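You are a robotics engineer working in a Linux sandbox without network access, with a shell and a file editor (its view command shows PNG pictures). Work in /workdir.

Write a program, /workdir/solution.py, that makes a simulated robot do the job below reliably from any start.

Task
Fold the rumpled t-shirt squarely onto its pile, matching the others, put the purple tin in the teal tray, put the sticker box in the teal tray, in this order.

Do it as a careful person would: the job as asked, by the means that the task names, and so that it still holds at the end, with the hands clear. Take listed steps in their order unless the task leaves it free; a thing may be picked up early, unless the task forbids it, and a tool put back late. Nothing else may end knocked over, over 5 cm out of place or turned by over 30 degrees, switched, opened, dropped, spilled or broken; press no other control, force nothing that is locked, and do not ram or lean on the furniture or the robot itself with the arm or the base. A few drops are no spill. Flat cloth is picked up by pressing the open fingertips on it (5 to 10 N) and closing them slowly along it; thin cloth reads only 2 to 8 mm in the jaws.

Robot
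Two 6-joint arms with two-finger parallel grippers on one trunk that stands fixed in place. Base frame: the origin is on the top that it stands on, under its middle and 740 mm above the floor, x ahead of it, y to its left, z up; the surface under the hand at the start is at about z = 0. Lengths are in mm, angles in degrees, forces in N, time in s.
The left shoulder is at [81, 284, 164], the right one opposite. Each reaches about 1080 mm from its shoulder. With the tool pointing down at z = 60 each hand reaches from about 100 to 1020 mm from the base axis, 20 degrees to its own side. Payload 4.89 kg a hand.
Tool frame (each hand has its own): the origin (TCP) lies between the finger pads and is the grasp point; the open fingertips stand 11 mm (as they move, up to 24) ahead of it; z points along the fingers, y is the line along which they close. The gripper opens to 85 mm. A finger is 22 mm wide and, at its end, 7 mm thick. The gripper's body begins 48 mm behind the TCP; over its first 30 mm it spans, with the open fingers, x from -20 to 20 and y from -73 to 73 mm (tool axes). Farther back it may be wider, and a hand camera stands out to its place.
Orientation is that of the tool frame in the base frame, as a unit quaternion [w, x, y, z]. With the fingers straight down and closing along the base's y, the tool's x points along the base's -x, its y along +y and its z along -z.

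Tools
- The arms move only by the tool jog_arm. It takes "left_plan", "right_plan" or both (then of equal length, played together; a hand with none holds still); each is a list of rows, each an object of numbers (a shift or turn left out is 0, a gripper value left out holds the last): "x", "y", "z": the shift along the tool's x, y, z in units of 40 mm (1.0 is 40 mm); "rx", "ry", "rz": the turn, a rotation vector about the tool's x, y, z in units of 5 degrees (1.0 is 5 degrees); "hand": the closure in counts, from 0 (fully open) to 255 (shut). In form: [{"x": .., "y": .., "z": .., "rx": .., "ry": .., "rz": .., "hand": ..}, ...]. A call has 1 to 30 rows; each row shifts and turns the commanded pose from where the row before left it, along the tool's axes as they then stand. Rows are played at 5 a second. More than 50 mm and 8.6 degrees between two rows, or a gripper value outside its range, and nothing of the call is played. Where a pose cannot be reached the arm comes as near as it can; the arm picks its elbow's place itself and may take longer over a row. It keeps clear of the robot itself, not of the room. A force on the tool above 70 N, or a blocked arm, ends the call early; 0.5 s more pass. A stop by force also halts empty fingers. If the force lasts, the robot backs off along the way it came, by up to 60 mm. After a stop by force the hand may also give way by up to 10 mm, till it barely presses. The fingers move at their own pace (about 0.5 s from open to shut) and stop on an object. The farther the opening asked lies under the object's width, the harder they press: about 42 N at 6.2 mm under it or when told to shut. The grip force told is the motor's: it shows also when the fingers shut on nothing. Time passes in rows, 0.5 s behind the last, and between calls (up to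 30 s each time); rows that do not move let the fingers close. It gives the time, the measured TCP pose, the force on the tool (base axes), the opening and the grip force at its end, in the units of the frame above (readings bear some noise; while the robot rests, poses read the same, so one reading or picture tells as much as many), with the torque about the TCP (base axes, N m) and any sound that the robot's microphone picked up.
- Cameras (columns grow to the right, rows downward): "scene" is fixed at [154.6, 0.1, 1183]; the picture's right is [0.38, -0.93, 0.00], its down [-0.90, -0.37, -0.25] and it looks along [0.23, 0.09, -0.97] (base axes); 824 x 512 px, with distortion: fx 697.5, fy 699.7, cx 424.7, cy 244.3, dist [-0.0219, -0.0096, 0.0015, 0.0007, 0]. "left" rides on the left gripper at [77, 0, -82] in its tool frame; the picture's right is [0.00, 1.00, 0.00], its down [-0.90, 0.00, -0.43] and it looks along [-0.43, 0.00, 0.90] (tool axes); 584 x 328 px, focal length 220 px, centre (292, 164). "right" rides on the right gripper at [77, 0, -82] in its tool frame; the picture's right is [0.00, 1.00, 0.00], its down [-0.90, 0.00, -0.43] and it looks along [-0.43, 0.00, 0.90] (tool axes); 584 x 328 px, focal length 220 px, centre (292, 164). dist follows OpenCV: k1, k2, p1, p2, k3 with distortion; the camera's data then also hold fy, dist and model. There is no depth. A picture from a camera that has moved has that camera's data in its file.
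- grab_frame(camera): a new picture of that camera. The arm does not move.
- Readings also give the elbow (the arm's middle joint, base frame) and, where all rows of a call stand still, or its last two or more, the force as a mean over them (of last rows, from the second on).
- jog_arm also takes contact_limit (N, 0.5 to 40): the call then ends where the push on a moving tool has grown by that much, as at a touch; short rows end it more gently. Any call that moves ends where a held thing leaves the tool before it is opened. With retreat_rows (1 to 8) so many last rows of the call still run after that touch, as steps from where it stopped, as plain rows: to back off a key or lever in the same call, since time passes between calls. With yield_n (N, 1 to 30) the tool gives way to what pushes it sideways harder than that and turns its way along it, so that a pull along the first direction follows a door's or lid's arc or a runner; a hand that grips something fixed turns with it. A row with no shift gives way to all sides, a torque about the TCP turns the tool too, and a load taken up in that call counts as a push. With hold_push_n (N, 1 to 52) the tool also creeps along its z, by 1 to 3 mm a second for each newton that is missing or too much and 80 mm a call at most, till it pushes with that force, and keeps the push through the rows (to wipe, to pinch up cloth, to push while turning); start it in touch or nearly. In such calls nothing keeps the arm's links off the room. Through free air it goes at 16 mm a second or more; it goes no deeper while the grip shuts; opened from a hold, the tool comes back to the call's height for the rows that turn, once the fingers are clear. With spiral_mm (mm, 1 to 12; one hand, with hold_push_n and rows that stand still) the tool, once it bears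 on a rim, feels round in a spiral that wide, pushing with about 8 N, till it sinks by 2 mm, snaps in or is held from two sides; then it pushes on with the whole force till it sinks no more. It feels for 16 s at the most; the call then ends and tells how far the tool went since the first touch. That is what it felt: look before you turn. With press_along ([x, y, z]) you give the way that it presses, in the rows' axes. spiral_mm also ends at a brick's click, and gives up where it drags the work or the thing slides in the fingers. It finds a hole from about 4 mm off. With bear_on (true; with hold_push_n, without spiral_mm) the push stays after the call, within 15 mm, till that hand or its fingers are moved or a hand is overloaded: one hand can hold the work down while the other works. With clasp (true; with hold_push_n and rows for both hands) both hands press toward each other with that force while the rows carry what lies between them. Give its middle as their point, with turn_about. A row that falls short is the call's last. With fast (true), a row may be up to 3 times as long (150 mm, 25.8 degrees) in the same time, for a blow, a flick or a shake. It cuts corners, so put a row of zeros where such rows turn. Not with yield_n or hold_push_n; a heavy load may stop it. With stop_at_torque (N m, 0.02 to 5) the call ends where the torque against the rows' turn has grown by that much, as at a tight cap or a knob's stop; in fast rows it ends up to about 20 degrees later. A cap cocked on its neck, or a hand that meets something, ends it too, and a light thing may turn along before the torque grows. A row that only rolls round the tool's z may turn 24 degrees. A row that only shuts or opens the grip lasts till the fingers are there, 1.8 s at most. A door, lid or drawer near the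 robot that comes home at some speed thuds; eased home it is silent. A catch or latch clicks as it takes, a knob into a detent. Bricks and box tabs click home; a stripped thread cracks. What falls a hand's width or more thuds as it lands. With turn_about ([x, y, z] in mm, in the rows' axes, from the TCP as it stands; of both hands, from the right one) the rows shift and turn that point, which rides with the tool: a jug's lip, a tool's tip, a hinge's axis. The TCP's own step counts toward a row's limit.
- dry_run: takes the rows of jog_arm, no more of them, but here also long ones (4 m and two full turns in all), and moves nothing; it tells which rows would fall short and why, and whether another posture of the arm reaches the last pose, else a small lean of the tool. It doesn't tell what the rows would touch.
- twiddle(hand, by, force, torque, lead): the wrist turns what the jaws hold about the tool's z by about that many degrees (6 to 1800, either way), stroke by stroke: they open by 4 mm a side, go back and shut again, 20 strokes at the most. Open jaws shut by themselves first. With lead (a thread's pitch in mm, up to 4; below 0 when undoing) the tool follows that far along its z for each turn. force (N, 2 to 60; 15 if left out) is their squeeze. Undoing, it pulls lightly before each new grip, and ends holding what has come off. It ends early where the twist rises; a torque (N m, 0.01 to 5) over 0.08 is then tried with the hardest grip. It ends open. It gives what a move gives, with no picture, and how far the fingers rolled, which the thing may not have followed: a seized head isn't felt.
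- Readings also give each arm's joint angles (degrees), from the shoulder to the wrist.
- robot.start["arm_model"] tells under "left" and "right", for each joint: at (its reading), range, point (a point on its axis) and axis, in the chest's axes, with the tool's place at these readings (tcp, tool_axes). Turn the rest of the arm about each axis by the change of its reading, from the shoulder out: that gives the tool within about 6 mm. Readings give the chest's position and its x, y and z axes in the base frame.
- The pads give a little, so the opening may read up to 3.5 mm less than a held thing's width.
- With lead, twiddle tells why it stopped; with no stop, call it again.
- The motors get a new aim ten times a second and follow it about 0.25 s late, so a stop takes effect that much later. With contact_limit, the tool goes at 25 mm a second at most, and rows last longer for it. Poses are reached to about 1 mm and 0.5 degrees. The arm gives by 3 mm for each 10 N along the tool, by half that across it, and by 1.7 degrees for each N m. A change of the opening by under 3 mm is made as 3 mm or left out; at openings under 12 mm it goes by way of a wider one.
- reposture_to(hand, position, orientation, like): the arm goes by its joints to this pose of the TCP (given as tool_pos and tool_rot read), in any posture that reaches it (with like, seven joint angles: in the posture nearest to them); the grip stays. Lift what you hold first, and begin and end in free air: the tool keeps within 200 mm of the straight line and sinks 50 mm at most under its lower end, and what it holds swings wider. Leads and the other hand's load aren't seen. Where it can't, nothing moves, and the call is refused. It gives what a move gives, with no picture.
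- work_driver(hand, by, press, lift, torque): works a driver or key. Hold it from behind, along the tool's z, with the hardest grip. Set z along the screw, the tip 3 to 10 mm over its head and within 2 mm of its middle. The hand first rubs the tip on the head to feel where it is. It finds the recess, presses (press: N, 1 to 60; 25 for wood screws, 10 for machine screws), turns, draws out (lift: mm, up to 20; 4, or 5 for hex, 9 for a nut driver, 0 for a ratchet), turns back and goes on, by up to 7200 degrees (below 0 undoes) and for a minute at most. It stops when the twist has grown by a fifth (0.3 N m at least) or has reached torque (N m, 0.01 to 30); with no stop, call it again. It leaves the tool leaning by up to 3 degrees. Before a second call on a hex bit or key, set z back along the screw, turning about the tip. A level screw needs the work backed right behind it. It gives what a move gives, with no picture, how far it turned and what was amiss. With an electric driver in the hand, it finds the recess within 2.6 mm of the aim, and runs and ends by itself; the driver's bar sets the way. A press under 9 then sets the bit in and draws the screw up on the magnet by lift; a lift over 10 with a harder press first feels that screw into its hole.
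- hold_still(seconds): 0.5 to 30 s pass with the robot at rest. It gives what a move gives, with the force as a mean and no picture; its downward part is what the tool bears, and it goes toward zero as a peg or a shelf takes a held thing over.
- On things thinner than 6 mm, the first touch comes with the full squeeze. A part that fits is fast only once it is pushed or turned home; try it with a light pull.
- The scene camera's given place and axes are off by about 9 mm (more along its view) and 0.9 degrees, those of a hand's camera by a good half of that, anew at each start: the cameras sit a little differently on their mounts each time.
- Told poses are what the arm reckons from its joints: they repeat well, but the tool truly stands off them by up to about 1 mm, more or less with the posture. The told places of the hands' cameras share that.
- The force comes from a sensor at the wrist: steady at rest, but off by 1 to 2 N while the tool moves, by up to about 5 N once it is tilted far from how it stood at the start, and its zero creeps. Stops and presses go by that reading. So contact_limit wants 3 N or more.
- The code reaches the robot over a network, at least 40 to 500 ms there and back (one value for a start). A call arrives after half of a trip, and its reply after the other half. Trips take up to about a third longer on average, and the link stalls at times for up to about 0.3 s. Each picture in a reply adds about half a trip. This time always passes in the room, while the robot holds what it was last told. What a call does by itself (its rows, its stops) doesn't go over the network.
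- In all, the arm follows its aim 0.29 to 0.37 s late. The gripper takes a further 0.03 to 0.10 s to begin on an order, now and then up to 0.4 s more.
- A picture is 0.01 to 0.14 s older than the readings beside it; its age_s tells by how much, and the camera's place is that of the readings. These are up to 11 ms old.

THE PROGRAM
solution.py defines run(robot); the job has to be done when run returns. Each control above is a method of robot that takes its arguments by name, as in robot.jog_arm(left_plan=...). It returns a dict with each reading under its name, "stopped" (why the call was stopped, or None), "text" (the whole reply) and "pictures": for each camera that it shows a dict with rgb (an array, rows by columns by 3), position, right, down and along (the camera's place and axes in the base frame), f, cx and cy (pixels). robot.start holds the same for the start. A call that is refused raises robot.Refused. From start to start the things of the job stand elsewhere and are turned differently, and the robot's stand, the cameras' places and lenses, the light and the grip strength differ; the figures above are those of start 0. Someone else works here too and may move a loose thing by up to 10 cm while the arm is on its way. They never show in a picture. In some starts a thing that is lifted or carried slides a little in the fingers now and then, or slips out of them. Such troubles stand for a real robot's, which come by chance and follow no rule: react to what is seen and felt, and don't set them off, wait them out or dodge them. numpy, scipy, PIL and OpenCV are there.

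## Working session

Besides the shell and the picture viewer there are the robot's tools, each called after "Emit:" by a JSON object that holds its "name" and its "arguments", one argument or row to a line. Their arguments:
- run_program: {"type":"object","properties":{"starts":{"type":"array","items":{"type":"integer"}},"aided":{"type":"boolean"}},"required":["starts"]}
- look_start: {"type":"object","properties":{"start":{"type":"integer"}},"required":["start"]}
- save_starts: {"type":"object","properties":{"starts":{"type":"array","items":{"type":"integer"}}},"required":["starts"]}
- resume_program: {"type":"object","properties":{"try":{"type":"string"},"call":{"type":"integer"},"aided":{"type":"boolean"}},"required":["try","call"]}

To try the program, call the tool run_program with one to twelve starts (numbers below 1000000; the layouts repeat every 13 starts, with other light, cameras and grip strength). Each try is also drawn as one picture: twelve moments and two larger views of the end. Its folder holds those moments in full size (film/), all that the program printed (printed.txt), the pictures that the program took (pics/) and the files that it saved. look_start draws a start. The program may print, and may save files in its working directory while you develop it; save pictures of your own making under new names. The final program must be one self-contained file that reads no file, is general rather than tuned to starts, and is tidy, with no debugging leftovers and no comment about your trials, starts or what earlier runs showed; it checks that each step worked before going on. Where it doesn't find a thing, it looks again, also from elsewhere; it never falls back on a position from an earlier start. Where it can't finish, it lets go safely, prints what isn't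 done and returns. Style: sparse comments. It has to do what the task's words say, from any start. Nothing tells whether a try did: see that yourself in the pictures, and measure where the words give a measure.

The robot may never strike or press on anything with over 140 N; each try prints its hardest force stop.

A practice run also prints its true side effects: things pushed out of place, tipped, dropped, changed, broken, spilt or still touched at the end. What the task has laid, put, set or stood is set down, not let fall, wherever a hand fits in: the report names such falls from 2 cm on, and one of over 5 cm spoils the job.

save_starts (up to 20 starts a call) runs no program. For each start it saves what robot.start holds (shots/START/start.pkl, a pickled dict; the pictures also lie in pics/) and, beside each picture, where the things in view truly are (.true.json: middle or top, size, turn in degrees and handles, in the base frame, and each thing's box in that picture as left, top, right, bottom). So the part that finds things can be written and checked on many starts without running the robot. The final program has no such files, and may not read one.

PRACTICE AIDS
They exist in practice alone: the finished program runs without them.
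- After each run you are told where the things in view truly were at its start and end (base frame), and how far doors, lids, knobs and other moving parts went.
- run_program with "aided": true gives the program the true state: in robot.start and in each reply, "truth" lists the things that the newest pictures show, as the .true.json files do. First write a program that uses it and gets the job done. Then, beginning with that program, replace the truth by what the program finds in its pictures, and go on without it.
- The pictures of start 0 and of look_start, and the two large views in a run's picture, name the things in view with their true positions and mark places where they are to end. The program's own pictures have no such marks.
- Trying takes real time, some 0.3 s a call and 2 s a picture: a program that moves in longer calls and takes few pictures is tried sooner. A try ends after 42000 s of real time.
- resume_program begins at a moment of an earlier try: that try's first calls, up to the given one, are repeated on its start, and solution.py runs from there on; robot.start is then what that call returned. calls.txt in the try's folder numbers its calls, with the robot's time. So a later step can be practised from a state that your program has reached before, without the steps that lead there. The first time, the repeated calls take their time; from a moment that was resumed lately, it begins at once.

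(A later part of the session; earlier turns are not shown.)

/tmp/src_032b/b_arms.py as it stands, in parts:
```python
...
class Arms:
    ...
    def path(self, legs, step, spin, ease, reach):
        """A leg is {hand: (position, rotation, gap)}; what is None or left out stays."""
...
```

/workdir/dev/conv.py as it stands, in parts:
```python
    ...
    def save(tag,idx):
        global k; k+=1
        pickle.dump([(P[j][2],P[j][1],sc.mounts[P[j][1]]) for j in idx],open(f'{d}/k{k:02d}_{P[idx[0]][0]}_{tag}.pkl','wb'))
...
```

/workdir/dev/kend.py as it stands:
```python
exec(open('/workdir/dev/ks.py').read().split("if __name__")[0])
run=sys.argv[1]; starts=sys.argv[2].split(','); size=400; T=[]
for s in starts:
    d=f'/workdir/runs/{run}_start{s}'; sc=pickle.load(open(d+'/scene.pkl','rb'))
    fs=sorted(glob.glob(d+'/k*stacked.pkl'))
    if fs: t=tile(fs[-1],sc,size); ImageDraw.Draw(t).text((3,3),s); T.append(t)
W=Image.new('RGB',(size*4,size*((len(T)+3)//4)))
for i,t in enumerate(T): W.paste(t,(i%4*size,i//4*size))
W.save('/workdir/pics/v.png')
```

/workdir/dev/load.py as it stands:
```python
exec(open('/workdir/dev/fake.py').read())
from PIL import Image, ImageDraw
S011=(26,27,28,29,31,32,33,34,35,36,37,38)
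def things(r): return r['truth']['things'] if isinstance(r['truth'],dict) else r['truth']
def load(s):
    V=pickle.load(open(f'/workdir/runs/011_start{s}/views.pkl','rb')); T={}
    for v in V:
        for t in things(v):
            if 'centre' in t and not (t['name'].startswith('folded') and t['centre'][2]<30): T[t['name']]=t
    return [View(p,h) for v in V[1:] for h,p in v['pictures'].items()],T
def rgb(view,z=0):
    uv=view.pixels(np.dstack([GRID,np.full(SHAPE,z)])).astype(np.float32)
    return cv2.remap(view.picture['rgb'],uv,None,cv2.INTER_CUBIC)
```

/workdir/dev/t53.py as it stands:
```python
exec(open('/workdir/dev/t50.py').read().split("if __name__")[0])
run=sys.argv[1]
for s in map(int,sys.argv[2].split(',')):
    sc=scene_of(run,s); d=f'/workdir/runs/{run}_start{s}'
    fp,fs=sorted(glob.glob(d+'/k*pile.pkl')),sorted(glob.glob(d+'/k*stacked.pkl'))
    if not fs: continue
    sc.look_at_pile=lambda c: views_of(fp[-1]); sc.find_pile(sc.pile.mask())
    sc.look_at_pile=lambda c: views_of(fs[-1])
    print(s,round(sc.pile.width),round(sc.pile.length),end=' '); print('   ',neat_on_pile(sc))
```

Emit:
{"name": "run_program", "arguments": {
  "starts": [166,167,168,169,170,171,172,173,174,175,176,177]
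}}

```text
start 166: the program ran to its end; ended at 392 s after 274 calls; force stops 0; side effects: none; picture: runs/036_start166/film.png
truly, at the start (base frame, mm): orange t-shirt middle [518.0, 59.0, 32.0], its own corners (two of the hem, then the upper outer ends) [[439.0, 55.0, 1.0], [511.0, 64.0, 1.0], [567.0, -39.0, 1.0], [463.0, 136.0, 1.0]], the middle of its top edge [602.0, 37.0, 5.0], 20% lying open; purple tin middle [585.0, -228.0, 9.0], turned 91.0 degrees; tee tray top [473.0, -309.0, 4.0], turned 88.0 degrees; sticker box middle [597.0, -340.0, 10.0], turned 106.0 degrees; teal tray middle [473.0, -309.0, 11.0], turned 88.0 degrees; shirt basket middle [349.0, 489.0, 45.0], turned -164.0 degrees; folded orange t-shirt middle [266.0, -281.0, 43.0], turned 92.0 degrees; folded orange t-shirt middle [266.0, -273.0, 22.0], turned 90.0 degrees
truly, at the end (base frame, mm): orange t-shirt middle [290.0, -281.0, 69.0], its own corners (two of the hem, then the upper outer ends) [[227.0, -317.0, 55.0], [216.0, -257.0, 59.0], [245.0, -314.0, 85.0], [268.0, -313.0, 73.0]], the middle of its top edge [171.0, -273.0, 55.0], 27% lying open; purple tin middle [473.0, -265.0, 13.0], turned 91.0 degrees; tee tray top [474.0, -309.0, 4.0], turned 88.0 degrees; sticker box middle [471.0, -346.0, 14.0], turned 88.0 degrees; teal tray middle [474.0, -309.0, 11.0], turned 88.0 degrees; folded orange t-shirt middle [266.0, -281.0, 43.0], turned 92.0 degrees; folded orange t-shirt middle [266.0, -273.0, 22.0], turned 90.0 degrees; shirt board middle [267.0, -276.0, 6.0], turned 91.0 degrees

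start 167: the program ran to its end; ended at 500 s after 335 calls; force stops 0; side effects: none; picture: runs/036_start167/film.png
truly, at the start (base frame, mm): orange t-shirt middle [512.0, 91.0, 32.0], its own corners (two of the hem, then the upper outer ends) [[591.0, 95.0, 1.0], [519.0, 86.0, 1.0], [463.0, 189.0, 1.0], [567.0, 14.0, 1.0]], the middle of its top edge [428.0, 113.0, 5.0], 20% lying open; purple tin middle [575.0, -197.0, 9.0], turned 99.0 degrees; tee tray top [477.0, -271.0, 4.0], turned 93.0 degrees; sticker box middle [603.0, -309.0, 10.0], turned 101.0 degrees; teal tray middle [477.0, -271.0, 11.0], turned 93.0 degrees; folded orange t-shirt middle [259.0, -259.0, 43.0], turned 86.0 degrees; folded orange t-shirt middle [260.0, -247.0, 22.0], turned 84.0 degrees; shirt board middle [260.0, -254.0, 6.0], turned 85.0 degrees; shirt basket middle [337.0, 545.0, 45.0], turned -175.0 degrees
truly, at the end (base frame, mm): orange t-shirt middle [281.0, -266.0, 68.0], its own corners (two of the hem, then the upper outer ends) [[186.0, -295.0, 61.0], [208.0, -222.0, 57.0], [253.0, -213.0, 69.0], [255.0, -308.0, 64.0]], the middle of its top edge [168.0, -266.0, 55.0], 27% lying open; purple tin middle [475.0, -226.0, 13.0], turned 102.0 degrees; tee tray top [477.0, -271.0, 4.0], turned 93.0 degrees; sticker box middle [481.0, -308.0, 14.0], turned 94.0 degrees; teal tray middle [477.0, -271.0, 11.0], turned 93.0 degrees; folded orange t-shirt middle [259.0, -259.0, 43.0], turned 86.0 degrees; folded orange t-shirt middle [261.0, -247.0, 22.0], turned 84.0 degrees; shirt board middle [260.0, -254.0, 6.0], turned 85.0 degrees

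start 168: the program ran to its end; ended at 684 s after 478 calls; force stops 0; side effects: none; picture: runs/036_start168/film.png
truly, at the start (base frame, mm): orange t-shirt middle [518.0, 59.0, 32.0], its own corners (two of the hem, then the upper outer ends) [[439.0, 55.0, 1.0], [511.0, 64.0, 1.0], [567.0, -39.0, 1.0], [463.0, 136.0, 1.0]], the middle of its top edge [602.0, 37.0, 5.0], 20% lying open; purple tin middle [582.0, -223.0, 9.0], turned 88.0 degrees; tee tray top [453.0, -322.0, 4.0], turned 89.0 degrees; sticker box middle [552.0, -348.0, 10.0], turned 90.0 degrees; teal tray middle [453.0, -322.0, 11.0], turned 89.0 degrees; folded orange t-shirt middle [236.0, -240.0, 43.0], turned 86.0 degrees; folded orange t-shirt middle [237.0, -228.0, 22.0], turned 84.0 degrees; shirt board middle [237.0, -235.0, 6.0], turned 85.0 degrees
truly, at the end (base frame, mm): orange t-shirt middle [259.0, -240.0, 69.0], its own corners (two of the hem, then the upper outer ends) [[157.0, -267.0, 70.0], [186.0, -201.0, 62.0], [210.0, -268.0, 73.0], [244.0, -210.0, 78.0]], the middle of its top edge [138.0, -236.0, 55.0], 26% lying open; purple tin middle [455.0, -279.0, 13.0], turned 118.0 degrees; tee tray top [453.0, -322.0, 4.0], turned 89.0 degrees; sticker box middle [457.0, -359.0, 14.0], turned 90.0 degrees; teal tray middle [453.0, -322.0, 11.0], turned 89.0 degrees; folded orange t-shirt middle [236.0, -240.0, 43.0], turned 86.0 degrees; folded orange t-shirt middle [238.0, -228.0, 22.0], turned 84.0 degrees; shirt board middle [237.0, -235.0, 6.0], turned 85.0 degrees

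start 169: the program ran to its end; ended at 496 s after 307 calls; force stops 0; side effects: none; picture: runs/036_start169/film.png
truly, at the start (base frame, mm): orange t-shirt middle [518.0, 59.0, 32.0], its own corners (two of the hem, then the upper outer ends) [[439.0, 55.0, 1.0], [511.0, 64.0, 1.0], [567.0, -39.0, 1.0], [463.0, 136.0, 1.0]], the middle of its top edge [602.0, 37.0, 5.0], 20% lying open; purple tin middle [596.0, -245.0, 9.0], turned 76.0 degrees; tee tray top [482.0, -266.0, 4.0], turned 88.0 degrees; sticker box middle [592.0, -350.0, 10.0], turned 119.0 degrees; teal tray middle [482.0, -266.0, 11.0], turned 88.0 degrees; folded orange t-shirt middle [259.0, -294.0, 43.0], turned 96.0 degrees; folded orange t-shirt middle [257.0, -289.0, 22.0], turned 93.0 degrees; shirt basket middle [378.0, 538.0, 45.0], turned 180.0 degrees; shirt board middle [260.0, -289.0, 6.0], turned 95.0 degrees
truly, at the end (base frame, mm): orange t-shirt middle [286.0, -291.0, 70.0], its own corners (two of the hem, then the upper outer ends) [[210.0, -353.0, 58.0], [207.0, -272.0, 65.0], [246.0, -341.0, 79.0], [247.0, -255.0, 81.0]], the middle of its top edge [170.0, -313.0, 55.0], 25% lying open; purple tin middle [483.0, -223.0, 13.0], turned 78.0 degrees; tee tray top [482.0, -266.0, 4.0], turned 88.0 degrees; sticker box middle [484.0, -304.0, 14.0], turned 90.0 degrees; teal tray middle [482.0, -266.0, 11.0], turned 88.0 degrees; folded orange t-shirt middle [259.0, -294.0, 43.0], turned 96.0 degrees; folded orange t-shirt middle [257.0, -289.0, 22.0], turned 93.0 degrees; shirt board middle [260.0, -289.0, 6.0], turned 95.0 degrees

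start 170: the program ran to its end; ended at 415 s after 289 calls; force stops 0; side effects: none; picture: runs/036_start170/film.png
truly, at the start (base frame, mm): orange t-shirt middle [512.0, 41.0, 32.0], its own corners (two of the hem, then the upper outer ends) [[591.0, 45.0, 1.0], [519.0, 36.0, 1.0], [463.0, 139.0, 1.0], [567.0, -36.0, 1.0]], the middle of its top edge [428.0, 63.0, 5.0], 20% lying open; purple tin middle [583.0, -261.0, 9.0], turned 79.0 degrees; tee tray top [482.0, -303.0, 4.0], turned 90.0 degrees; sticker box middle [574.0, -354.0, 10.0], turned 89.0 degrees; teal tray middle [482.0, -303.0, 11.0], turned 90.0 degrees; folded orange t-shirt middle [264.0, -269.0, 43.0], turned 81.0 degrees; folded orange t-shirt middle [267.0, -256.0, 22.0], turned 78.0 degrees; shirt board middle [266.0, -264.0, 6.0], turned 79.0 degrees; shirt basket middle [328.0, 511.0, 45.0], turned -174.0 degrees
truly, at the end (base frame, mm): orange t-shirt middle [285.0, -270.0, 69.0], its own corners (two of the hem, then the upper outer ends) [[189.0, -287.0, 59.0], [209.0, -220.0, 62.0], [281.0, -214.0, 65.0], [231.0, -312.0, 68.0]], the middle of its top edge [171.0, -251.0, 55.0], 26% lying open; purple tin middle [483.0, -258.0, 13.0], turned 124.0 degrees; tee tray top [482.0, -303.0, 4.0], turned 90.0 degrees; sticker box middle [483.0, -340.0, 14.0], turned 90.0 degrees; teal tray middle [482.0, -303.0, 11.0], turned 90.0 degrees; folded orange t-shirt middle [264.0, -269.0, 43.0], turned 81.0 degrees; folded orange t-shirt middle [267.0, -256.0, 22.0], turned 78.0 degrees; shirt board middle [266.0, -264.0, 6.0], turned 79.0 degrees

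start 171: the program ran to its end; ended at 519 s after 308 calls; force stops 0; side effects: none; picture: runs/036_start171/film.png
truly, at the start (base frame, mm): orange t-shirt middle [518.0, 109.0, 32.0], its own corners (two of the hem, then the upper outer ends) [[439.0, 105.0, 1.0], [511.0, 114.0, 1.0], [567.0, 11.0, 1.0], [463.0, 186.0, 1.0]], the middle of its top edge [602.0, 87.0, 5.0], 20% lying open; purple tin middle [590.0, -181.0, 9.0], turned 72.0 degrees; tee tray top [480.0, -260.0, 4.0], turned 90.0 degrees; sticker box middle [581.0, -296.0, 10.0], turned 102.0 degrees; teal tray middle [480.0, -260.0, 11.0], turned 90.0 degrees; folded orange t-shirt middle [270.0, -281.0, 43.0], turned 96.0 degrees; folded orange t-shirt middle [268.0, -276.0, 22.0], turned 93.0 degrees; shirt board middle [271.0, -276.0, 6.0], turned 95.0 degrees
truly, at the end (base frame, mm): orange t-shirt middle [292.0, -278.0, 70.0], its own corners (two of the hem, then the upper outer ends) [[205.0, -322.0, 55.0], [230.0, -264.0, 62.0], [236.0, -323.0, 74.0], [268.0, -286.0, 61.0]], the middle of its top edge [174.0, -312.0, 55.0], 27% lying open; purple tin middle [482.0, -217.0, 13.0], turned 72.0 degrees; tee tray top [480.0, -260.0, 4.0], turned 90.0 degrees; sticker box middle [482.0, -299.0, 14.0], turned 90.0 degrees; teal tray middle [480.0, -260.0, 11.0], turned 90.0 degrees; folded orange t-shirt middle [270.0, -281.0, 43.0], turned 96.0 degrees; folded orange t-shirt middle [268.0, -276.0, 22.0], turned 93.0 degrees; shirt board middle [271.0, -276.0, 6.0], turned 95.0 degrees

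start 172: the program ran to its end; ended at 453 s after 273 calls; force stops 0; side effects: none; picture: runs/036_start172/film.png
truly, at the start (base frame, mm): orange t-shirt middle [512.0, 41.0, 32.0], its own corners (two of the hem, then the upper outer ends) [[591.0, 45.0, 1.0], [519.0, 36.0, 1.0], [463.0, 139.0, 1.0], [567.0, -36.0, 1.0]], the middle of its top edge [428.0, 63.0, 5.0], 20% lying open; purple tin middle [598.0, -255.0, 9.0], turned 102.0 degrees; tee tray top [483.0, -280.0, 4.0], turned 89.0 degrees; sticker box middle [587.0, -357.0, 10.0], turned 95.0 degrees; folded orange t-shirt middle [264.0, -226.0, 43.0], turned 86.0 degrees; teal tray middle [483.0, -280.0, 11.0], turned 89.0 degrees; folded orange t-shirt middle [266.0, -214.0, 22.0], turned 84.0 degrees; shirt board middle [265.0, -221.0, 6.0], turned 85.0 degrees; shirt basket middle [329.0, 488.0, 45.0], turned -179.0 degrees
truly, at the end (base frame, mm): orange t-shirt middle [283.0, -226.0, 70.0], its own corners (two of the hem, then the upper outer ends) [[196.0, -253.0, 67.0], [229.0, -206.0, 66.0], [230.0, -254.0, 73.0], [256.0, -185.0, 81.0]], the middle of its top edge [157.0, -217.0, 55.0], 28% lying open; purple tin middle [480.0, -236.0, 13.0], turned 102.0 degrees; tee tray top [483.0, -280.0, 4.0], turned 89.0 degrees; sticker box middle [480.0, -318.0, 14.0], turned 90.0 degrees; teal tray middle [483.0, -280.0, 11.0], turned 89.0 degrees; folded orange t-shirt middle [264.0, -226.0, 43.0], turned 86.0 degrees; folded orange t-shirt middle [266.0, -214.0, 22.0], turned 84.0 degrees; shirt board middle [265.0, -221.0, 6.0], turned 85.0 degrees

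start 173: the program ran to its end; ended at 495 s after 322 calls; force stops 0; side effects: none; picture: runs/036_start173/film.png
truly, at the start (base frame, mm): orange t-shirt middle [518.0, 59.0, 32.0], its own corners (two of the hem, then the upper outer ends) [[439.0, 55.0, 1.0], [511.0, 64.0, 1.0], [567.0, -39.0, 1.0], [463.0, 136.0, 1.0]], the middle of its top edge [602.0, 37.0, 5.0], 20% lying open; purple tin middle [606.0, -232.0, 9.0], turned 83.0 degrees; tee tray top [480.0, -310.0, 4.0], turned 90.0 degrees; sticker box middle [573.0, -350.0, 10.0], turned 90.0 degrees; teal tray middle [480.0, -310.0, 11.0], turned 90.0 degrees; shirt basket middle [386.0, 534.0, 45.0], turned -179.0 degrees; folded orange t-shirt middle [267.0, -251.0, 43.0], turned 96.0 degrees; folded orange t-shirt middle [265.0, -246.0, 22.0], turned 93.0 degrees; shirt board middle [268.0, -245.0, 6.0], turned 95.0 degrees
truly, at the end (base frame, mm): orange t-shirt middle [283.0, -247.0, 69.0], its own corners (two of the hem, then the upper outer ends) [[198.0, -300.0, 58.0], [214.0, -217.0, 75.0], [239.0, -214.0, 73.0], [251.0, -297.0, 64.0]], the middle of its top edge [165.0, -259.0, 55.0], 27% lying open; purple tin middle [480.0, -266.0, 13.0], turned 83.0 degrees; tee tray top [480.0, -310.0, 4.0], turned 90.0 degrees; sticker box middle [480.0, -346.0, 14.0], turned 90.0 degrees; teal tray middle [480.0, -310.0, 11.0], turned 90.0 degrees; folded orange t-shirt middle [267.0, -250.0, 43.0], turned 96.0 degrees; folded orange t-shirt middle [265.0, -246.0, 22.0], turned 93.0 degrees; shirt board middle [268.0, -245.0, 6.0], turned 95.0 degrees

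start 174: the program ran to its end; ended at 682 s after 363 calls; force stops 0; side effects: none; picture: runs/036_start174/film.png
truly, at the start (base frame, mm): orange t-shirt middle [518.0, 59.0, 32.0], its own corners (two of the hem, then the upper outer ends) [[439.0, 55.0, 1.0], [511.0, 64.0, 1.0], [567.0, -39.0, 1.0], [463.0, 136.0, 1.0]], the middle of its top edge [602.0, 37.0, 5.0], 20% lying open; purple tin middle [610.0, -241.0, 9.0], turned 86.0 degrees; tee tray top [474.0, -305.0, 4.0], turned 90.0 degrees; sticker box middle [587.0, -339.0, 10.0], turned 89.0 degrees; teal tray middle [474.0, -305.0, 11.0], turned 90.0 degrees; folded orange t-shirt middle [260.0, -241.0, 43.0], turned 86.0 degrees; folded orange t-shirt middle [262.0, -229.0, 22.0], turned 83.0 degrees; shirt board middle [261.0, -236.0, 6.0], turned 85.0 degrees; shirt basket middle [327.0, 500.0, 45.0], turned -168.0 degrees
truly, at the end (base frame, mm): orange t-shirt middle [272.0, -241.0, 69.0], its own corners (two of the hem, then the upper outer ends) [[185.0, -272.0, 59.0], [197.0, -194.0, 61.0], [240.0, -191.0, 67.0], [246.0, -250.0, 62.0]], the middle of its top edge [157.0, -229.0, 55.0], 26% lying open; purple tin middle [472.0, -260.0, 13.0], turned 86.0 degrees; tee tray top [474.0, -305.0, 4.0], turned 90.0 degrees; sticker box middle [472.0, -343.0, 14.0], turned 90.0 degrees; teal tray middle [474.0, -305.0, 11.0], turned 90.0 degrees; folded orange t-shirt middle [260.0, -241.0, 43.0], turned 86.0 degrees; folded orange t-shirt middle [262.0, -229.0, 22.0], turned 83.0 degrees; shirt board middle [261.0, -236.0, 6.0], turned 85.0 degrees

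start 175: the program ran to its end; ended at 887 s after 451 calls; force stops 0; side effects: none; picture: runs/036_start175/film.png
truly, at the start (base frame, mm): orange t-shirt middle [518.0, -141.0, 32.0], its own corners (two of the hem, then the upper outer ends) [[439.0, -145.0, 1.0], [511.0, -136.0, 1.0], [567.0, -239.0, 1.0], [463.0, -64.0, 1.0]], the middle of its top edge [602.0, -163.0, 5.0], 20% lying open; purple tin middle [580.0, -444.0, 9.0], turned 102.0 degrees; tee tray top [480.0, -510.0, 4.0], turned 90.0 degrees; sticker box middle [604.0, -543.0, 10.0], turned 78.0 degrees; teal tray middle [480.0, -510.0, 11.0], turned 90.0 degrees; folded orange t-shirt middle [282.0, -557.0, 43.0], turned 92.0 degrees; folded orange t-shirt middle [282.0, -550.0, 22.0], turned 90.0 degrees; shirt board middle [283.0, -552.0, 6.0], turned 91.0 degrees; shirt basket middle [333.0, 297.0, 45.0], turned 169.0 degrees
truly, at the end (base frame, mm): orange t-shirt middle [299.0, -552.0, 68.0], its own corners (two of the hem, then the upper outer ends) [[213.0, -599.0, 59.0], [221.0, -524.0, 59.0], [250.0, -580.0, 74.0], [248.0, -521.0, 71.0]], the middle of its top edge [180.0, -575.0, 55.0], 28% lying open; purple tin middle [482.0, -467.0, 13.0], turned 148.0 degrees; tee tray top [480.0, -510.0, 4.0], turned 90.0 degrees; sticker box middle [482.0, -549.0, 14.0], turned 89.0 degrees; teal tray middle [480.0, -510.0, 11.0], turned 90.0 degrees; folded orange t-shirt middle [282.0, -558.0, 43.0], turned 92.0 degrees; folded orange t-shirt middle [282.0, -550.0, 22.0], turned 90.0 degrees; shirt board middle [283.0, -552.0, 6.0], turned 91.0 degrees; shirt basket middle [333.0, 297.0, 45.0], turned 169.0 degrees

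start 176: the program ran to its end; ended at 720 s after 459 calls; force stops 0; side effects: none; picture: runs/036_start176/film.png
truly, at the start (base frame, mm): orange t-shirt middle [512.0, -159.0, 32.0], its own corners (two of the hem, then the upper outer ends) [[591.0, -154.0, 1.0], [519.0, -163.0, 1.0], [463.0, -61.0, 1.0], [567.0, -236.0, 1.0]], the middle of its top edge [428.0, -137.0, 5.0], 20% lying open; purple tin middle [607.0, -438.0, 9.0], turned 81.0 degrees; tee tray top [476.0, -519.0, 4.0], turned 93.0 degrees; sticker box middle [576.0, -555.0, 10.0], turned 90.0 degrees; folded orange t-shirt middle [258.0, -566.0, 43.0], turned 84.0 degrees; folded orange t-shirt middle [260.0, -553.0, 22.0], turned 81.0 degrees; shirt board middle [260.0, -562.0, 6.0], turned 83.0 degrees; shirt basket middle [379.0, 293.0, 45.0], turned 178.0 degrees; teal tray middle [476.0, -519.0, 11.0], turned 93.0 degrees
truly, at the end (base frame, mm): orange t-shirt middle [273.0, -566.0, 69.0], its own corners (two of the hem, then the upper outer ends) [[189.0, -620.0, 60.0], [189.0, -506.0, 55.0], [235.0, -506.0, 76.0], [253.0, -616.0, 63.0]], the middle of its top edge [159.0, -551.0, 55.0], 27% lying open; purple tin middle [472.0, -473.0, 13.0], turned 112.0 degrees; tee tray top [476.0, -519.0, 4.0], turned 93.0 degrees; sticker box middle [476.0, -556.0, 14.0], turned 93.0 degrees; teal tray middle [476.0, -519.0, 11.0], turned 93.0 degrees; folded orange t-shirt middle [258.0, -566.0, 43.0], turned 84.0 degrees; folded orange t-shirt middle [260.0, -553.0, 22.0], turned 81.0 degrees; shirt board middle [260.0, -562.0, 6.0], turned 83.0 degrees; shirt basket middle [379.0, 293.0, 45.0], turned 178.0 degrees

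start 177: the program ran to its end; ended at 374 s after 267 calls; force stops 0; side effects: none; picture: runs/036_start177/film.png
truly, at the start (base frame, mm): orange t-shirt middle [512.0, 91.0, 32.0], its own corners (two of the hem, then the upper outer ends) [[591.0, 95.0, 1.0], [519.0, 86.0, 1.0], [463.0, 189.0, 1.0], [567.0, 14.0, 1.0]], the middle of its top edge [428.0, 113.0, 5.0], 20% lying open; purple tin middle [576.0, -217.0, 9.0], turned 86.0 degrees; tee tray top [480.0, -260.0, 4.0], turned 90.0 degrees; sticker box middle [574.0, -305.0, 10.0], turned 83.0 degrees; teal tray middle [480.0, -260.0, 11.0], turned 90.0 degrees; shirt basket middle [314.0, 567.0, 45.0], turned -172.0 degrees; folded orange t-shirt middle [275.0, -311.0, 43.0], turned 96.0 degrees
truly, at the end (base frame, mm): orange t-shirt middle [288.0, -312.0, 69.0], its own corners (two of the hem, then the upper outer ends) [[231.0, -356.0, 66.0], [210.0, -293.0, 59.0], [239.0, -352.0, 80.0], [228.0, -334.0, 60.0]], the middle of its top edge [164.0, -321.0, 55.0], 29% lying open; purple tin middle [479.0, -214.0, 13.0], turned 146.0 degrees; tee tray top [480.0, -260.0, 4.0], turned 90.0 degrees; sticker box middle [479.0, -296.0, 14.0], turned 90.0 degrees; teal tray middle [480.0, -260.0, 11.0], turned 90.0 degrees; folded orange t-shirt middle [275.0, -311.0, 43.0], turned 96.0 degrees; folded orange t-shirt middle [273.0, -307.0, 22.0], turned 94.0 degrees; shirt board middle [276.0, -306.0, 6.0], turned 95.0 degrees
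```

```bash
cd /workdir && S=166,167,168,169,170,171,172,173,174,175,176,177; grep -n "trace\|keep(\|pickle\|open(" solution.py; cat runs/036_start*/printed.txt; python3 dev/conv.py 036 $S && python3 dev/t53.py 036 $S && python3 dev/t62.py 036 && python3 dev/t61.py 036 | tail -5 && python3 dev/kal.py 036 1.85 && python3 dev/kend.py 036 $S
```

```text
73:    return math.degrees(math.acos(np.clip((np.trace(R.T @ S) - 1) / 2, -1, 1)))
166 True 10 10 ['09_202_pile', '10_226_stacked']
167 True 13 42 ['12_269_pile', '13_293_stacked']
168 True 15 52 ['14_307_pile', '15_331_stacked']
169 True 12 38 ['11_239_pile', '12_263_stacked']
170 True 10 36 ['09_191_pile', '10_215_stacked']
171 True 11 58 ['10_243_pile', '11_267_stacked']
172 True 10 74 ['09_205_pile', '10_229_stacked']
173 True 10 38 ['09_196_pile', '10_220_stacked']
174 True 15 58 ['14_304_pile', '15_327_stacked']
175 True 20 -129 ['19_398_pile', '20_421_stacked']
176 True 19 -115 ['18_379_pile', '19_402_stacked']
177 True 10 42 ['09_196_pile', '10_220_stacked']
166 183 229 PILE over [[far, left], [near, right]] [[7.0, 4.0], [-5.0, -1.0]] bulge [4, 3] aside 17 logo 4488 [ 1.6 17.3] top 36.0
    True
167 185 229 PILE over [[far, left], [near, right]] [[6.0, 1.0], [-10.0, 5.0]] bulge [6, 10] aside -4 logo 4764 [ 8.3 -3.7] top 36.0
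    True
168 184 229 PILE over [[far, left], [near, right]] [[4.0, 2.0], [-1.0, -2.0]] bulge [2, 7] aside -4 logo 4368 [ 4.1 -3.8] top 40.0
    True
169 183 227 PILE over [[far, left], [near, right]] [[6.0, -4.0], [-7.0, 5.0]] bulge [9, 8] aside -8 logo 4364 [10.  -7.9] top 40.0
    True
170 186 229 PILE over [[far, left], [near, right]] [[6.0, -1.0], [-6.0, -3.0]] bulge [3, 10] aside -3 logo 4844 [-1.3 -2.8] top 40.0
    True
171 184 229 PILE over [[far, left], [near, right]] [[8.0, 0.0], [3.0, 3.0]] bulge [2, 6] aside -4 logo 4484 [ 5.3 -4.4] top 40.0
    True
172 184 228 PILE over [[far, left], [near, right]] [[1.0, 4.0], [7.0, -1.0]] bulge [3, 3] aside 0 logo 4292 [-4.8 -0.1] top 42.0
    True
173 183 230 PILE over [[far, left], [near, right]] [[0.0, 1.0], [-1.0, 3.0]] bulge [5, 6] aside 4 logo 4540 [-8.5  3.7] top 42.0
    True
174 184 227 PILE over [[far, left], [near, right]] [[0.0, 2.0], [-1.0, -1.0]] bulge [4, 8] aside 6 logo 4904 [-7.6  5.7] top 40.0
    True
175 184 230 PILE over [[far, left], [near, right]] [[5.0, 4.0], [8.0, 8.0]] bulge [2, 9] aside -7 logo 4560 [-3.8 -7.2] top 38.0
    True
176 186 228 PILE over [[far, left], [near, right]] [[-0.0, 4.0], [-4.0, 8.0]] bulge [13, 8] aside 6 logo 4564 [-4.8  6. ] top 36.0
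    True
177 183 229 PILE over [[far, left], [near, right]] [[-0.0, 1.0], [13.0, 10.0]] bulge [11, 4] aside -1 logo 4540 [-5.4 -0.7] top 36.0
    True
036 166 med -13 fill 0.89 0.913 chord/over R,L [4, -1, 3, 4] old R,L [4, 3] True
036 167 med -21 fill 0.908 0.913 chord/over R,L [6, 5, 10, 5] old R,L [5, 10] True
036 168 med -14 fill 0.904 0.911 chord/over R,L [2, -2, 7, 3] old R,L [3, 4] True
036 169 med -15 fill 0.881 0.911 chord/over R,L [9, 5, 10, 3] old R,L [9, 2] True
036 170 med -22 fill 0.93 0.927 chord/over R,L [4, -2, 10, 6] old R,L [5, 3] True
036 171 med -24 fill 0.882 0.899 chord/over R,L [2, 3, 8, 1] old R,L [7, 5] True
036 172 med -22 fill 0.889 0.907 chord/over R,L [3, -1, 3, 4] old R,L [3, 4] True
036 173 med -17 fill 0.94 0.925 chord/over R,L [5, 3, 8, 1] old R,L [7, 5] True
036 174 med -24 fill 0.922 0.92 chord/over R,L [4, -1, 8, 3] old R,L [4, 5] True
036 175 med -16 fill 0.879 0.886 chord/over R,L [2, 8, 11, 4] old R,L [8, 5] True
036 176 med -24 fill 0.932 0.902 chord/over R,L [13, 8, 8, 4] old R,L [8, 6] True
036 177 med -13 fill 0.891 0.904 chord/over R,L [11, 9, 4, 2] old R,L [6, 2] True
036 176 strip [ 89 -74  86 -78  83 -79  81 -81] pk [ 81 -83  83 -86  79 -85] L [84 89 93 95 96 97 91] R [ 84  88  98 101 101 102  90]
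036 177 strip [ 72 -76  79 -78  87 -83  88 -86] pk [ 87 -81  90 -86  87 -83] L [85 89 91 92 93 94 91] R [ 84  91 101 101  98  98  97]
[ 75.6 -79.1  79.2 -82.6  83.5 -84.   84.2 -84.2  84.4 -85.   84.8 -86.8  83.9 -83.2  86.1  88.5  92.5  93.5  95.   95.5  89.5  85.1  87.1  91.8
  92.8  94.   94.1  91.5]
[5.7 3.4 3.4 2.8 3.2 2.9 4.1 2.2 3.9 2.7 3.8 2.1 4.6 2.8 1.8 1.6 1.4 1.5 1.6 1.6 2.7 1.3 1.7 4.2 4.4 3.9 4.1 3.7]
0
```

View /workdir/pics/al0.png

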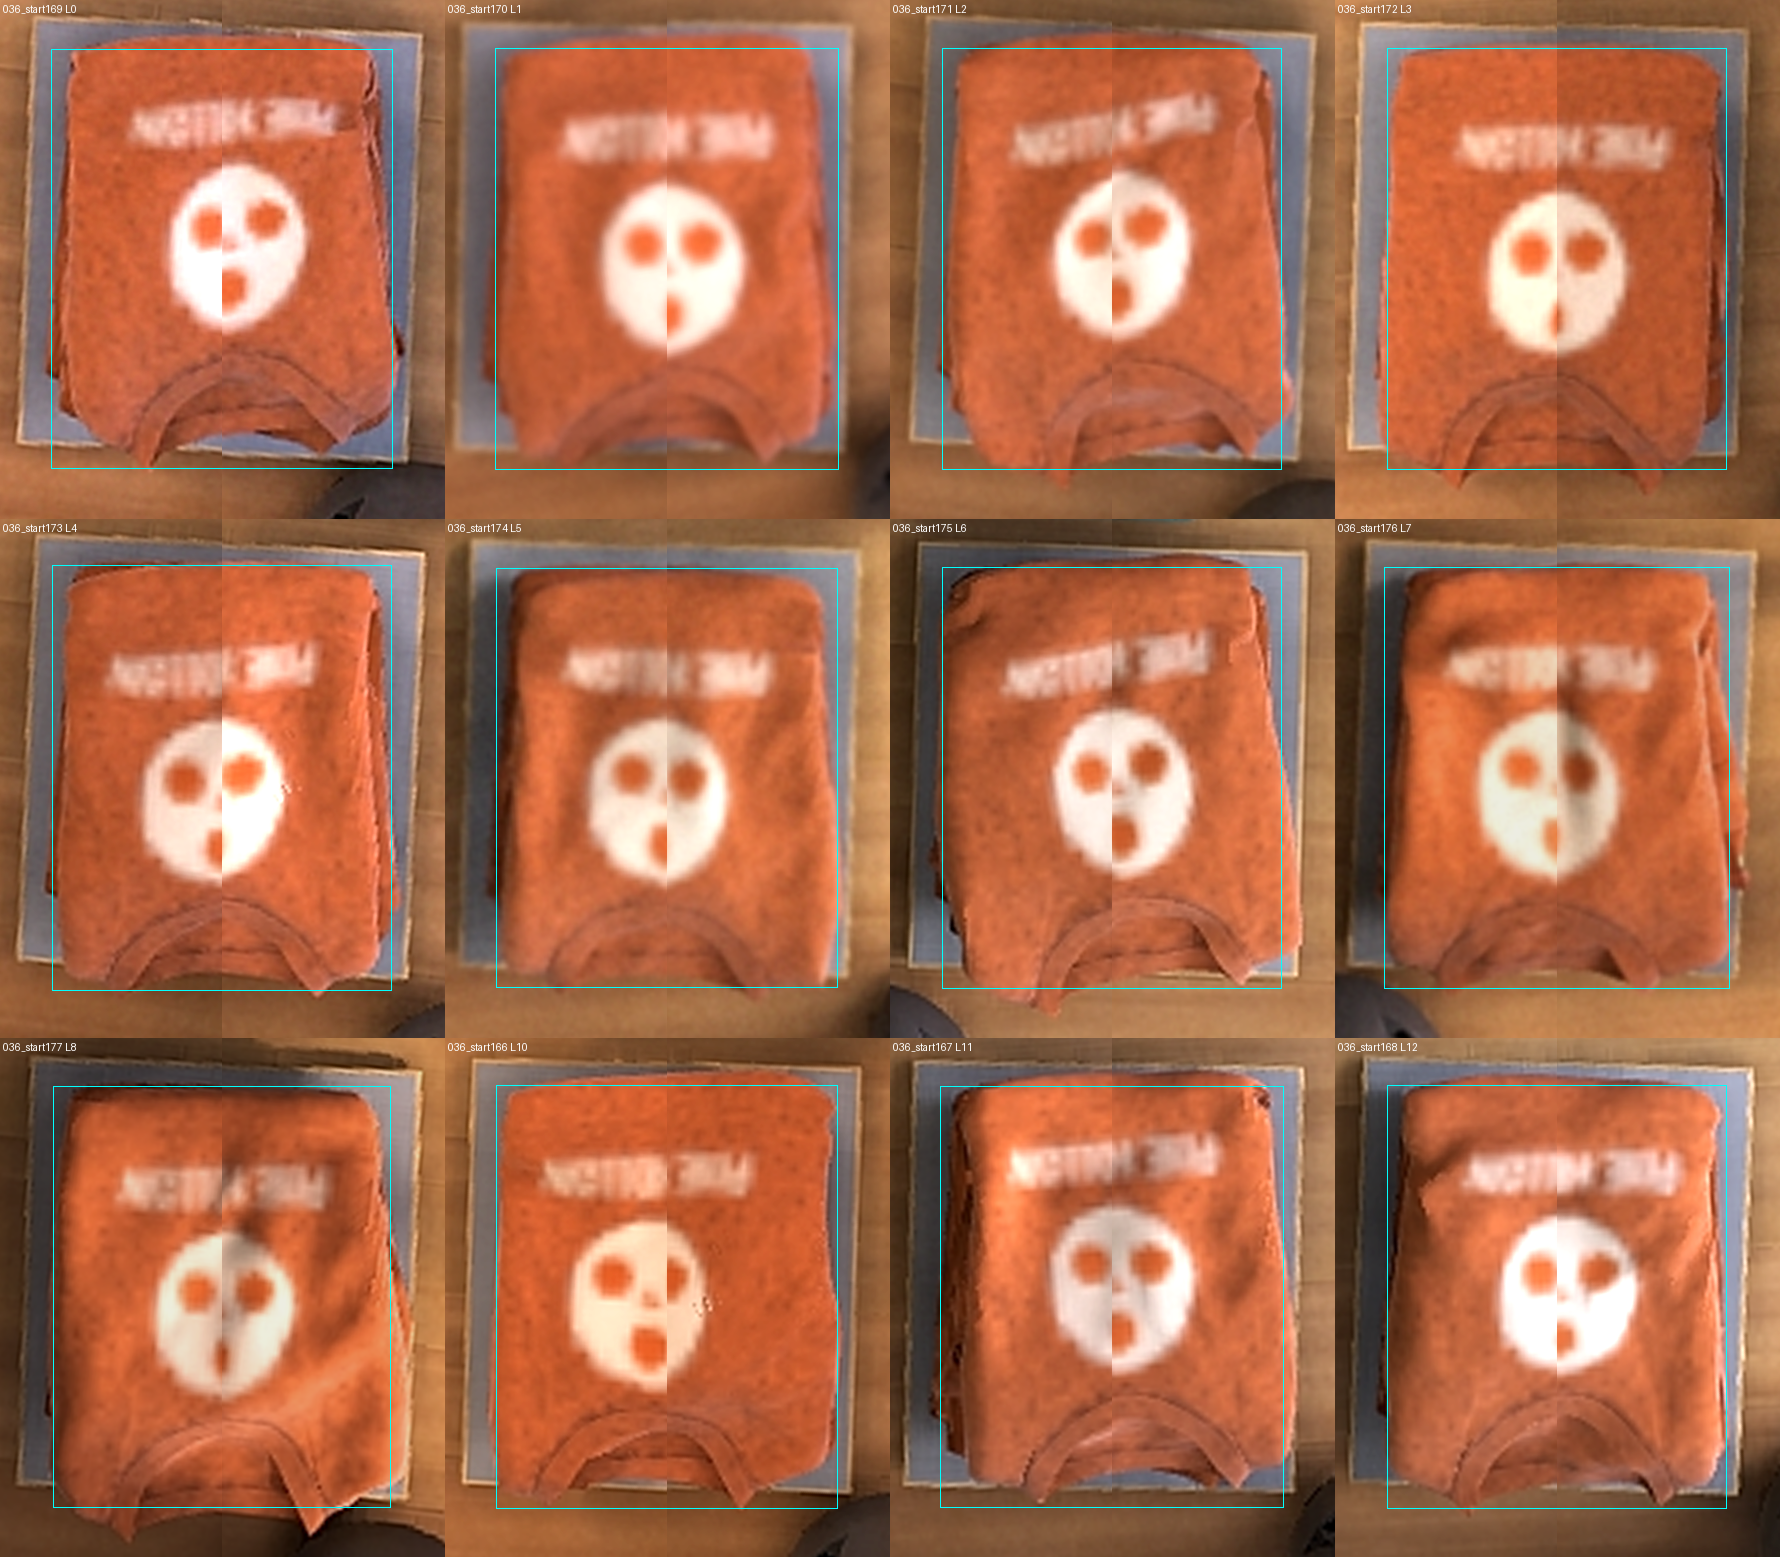

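```bash
cd /workdir && python3 - <<'E'
from PIL import Image, ImageDraw
import glob,os
def after(s):
    d=f'runs/036_start{s}'
    n=int(sorted(glob.glob(d+'/k*stacked.pkl'))[-1].split('_')[-2])
    return [f for f in sorted(glob.glob(d+'/pics/*.png')) if int(os.path.basename(f).split('_')[0])>n+4]
def sheet(fs,name,per=4,w=440,h=247):
    W=Image.new('RGB',(per*w,h*((len(fs)+per-1)//per)))
    for i,f in enumerate(fs):
        im=Image.open(f).convert('RGB').resize((w,h),Image.LANCZOS); ImageDraw.Draw(im).text((3,3),f.split('start')[1][:3]+' '+os.path.basename(f))
        W.paste(im,(i%per*w,i//per*h))
    W.save(name)
sheet([after(s)[-1] for s in range(166,178)],'pics/ilast.png')
for s in range(166,178):
    L=[l.split() for l in open(f'runs/036_start{s}/calls.txt')]; out=[]
    for i,l in enumerate(L):
        if l[3]=='hold_still':
            j=i+1
            while j<len(L) and L[j][3]=='jog_arm': j+=1
            out.append([round(float(L[k][1])-float(L[k-1][1]),1) for k in range(i+1,j)])
    print(s,len(after(s)),out)
E
python3 dev/ks.py 036 168,174,175,176 180
```

```text
166 12 [[1.3, 1.8, 1.1, 1.5, 1.5, 1.3, 1.9, 2.6, 1.1], [1.2, 1.9, 1.1, 1.5, 0.9, 1.1, 1.3, 2.1, 2.7, 1.1]]
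167 12 [[1.2, 2.1, 1.1, 0.9, 1.5, 1.3, 1.9, 2.4, 1.1], [1.3, 1.9, 1.1, 1.5, 1.5, 1.2, 1.1, 1.3, 1.9, 2.6, 1.1]]
168 32 [[1.2, 2.0, 1.1, 1.0, 1.0, 1.6, 1.6, 1.2], [1.3, 1.9, 1.1, 1.0, 1.6, 1.4, 2.7, 2.8, 1.1], [], [], [1.3, 1.9, 1.3, 1.6, 1.6, 1.4, 4.1, 2.9, 1.1], [], [1.3, 1.9, 1.2, 0.9, 1.1, 1.5, 4.5, 2.7, 1.2]]
169 12 [[1.3, 2.0, 1.1, 1.7, 0.9, 1.4, 2.0, 2.7, 1.1], [1.3, 2.0, 1.2, 0.9, 1.6, 1.2, 1.1, 1.4, 2.2, 2.7, 1.4]]
170 16 [[1.5, 1.9, 1.2, 1.6, 1.6, 1.3, 3.0, 2.7, 1.1], [1.3, 1.9, 1.2, 0.9, 1.9, 1.3], [1.3, 1.9, 1.2, 1.6, 1.5, 1.2, 1.3, 1.8, 2.7, 1.1]]
171 12 [[1.5, 2.2, 1.4, 1.9, 1.8, 1.5, 2.2, 2.8, 1.3], [1.5, 2.1, 1.4, 1.9, 1.8, 1.4, 1.6, 1.9, 2.9, 1.4]]
172 12 [[2.0, 2.1, 1.3, 1.1, 1.5, 2.0, 2.8, 1.2], [1.4, 2.0, 1.3, 1.1, 1.7, 1.3, 1.5, 2.1, 2.9, 1.2]]
173 20 [[1.4, 2.1, 1.3, 1.8, 1.8, 1.4, 2.3, 2.8, 1.3], [1.4, 2.1, 1.3, 1.1, 1.8, 1.3, 1.5, 4.3, 2.9, 1.2], [1.4, 2.1, 1.3, 1.8, 1.8, 1.8, 1.8, 1.2], [1.4, 2.1, 1.3, 1.1, 1.3, 1.5, 4.9, 2.7, 1.3]]
174 12 [[1.5, 2.3, 1.4, 1.7, 1.8, 1.7, 2.4, 2.9, 1.3], [1.5, 2.2, 1.4, 1.8, 1.2, 1.4, 1.5, 2.2, 3.0, 1.4]]
175 12 [[1.6, 2.3, 1.4, 1.3, 1.3, 1.6, 3.4, 2.9, 1.5], [1.6, 2.2, 1.5, 1.3, 1.3, 2.1, 1.7, 2.3, 2.9, 1.4]]
176 15 [[1.3, 1.9, 1.1, 1.5, 1.5, 1.7], [1.3, 1.9, 1.2, 0.9, 1.5, 1.4, 2.3, 2.6, 1.1], [1.2, 1.9, 1.3, 1.5, 1.1, 1.3, 1.7, 2.6, 1.1]]
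177 12 [[1.2, 2.0, 1.1, 0.9, 1.6, 1.3, 3.5, 2.6, 1.2], [1.4, 1.9, 1.1, 1.1, 0.9, 1.4, 1.7, 2.6, 1.1]]
```

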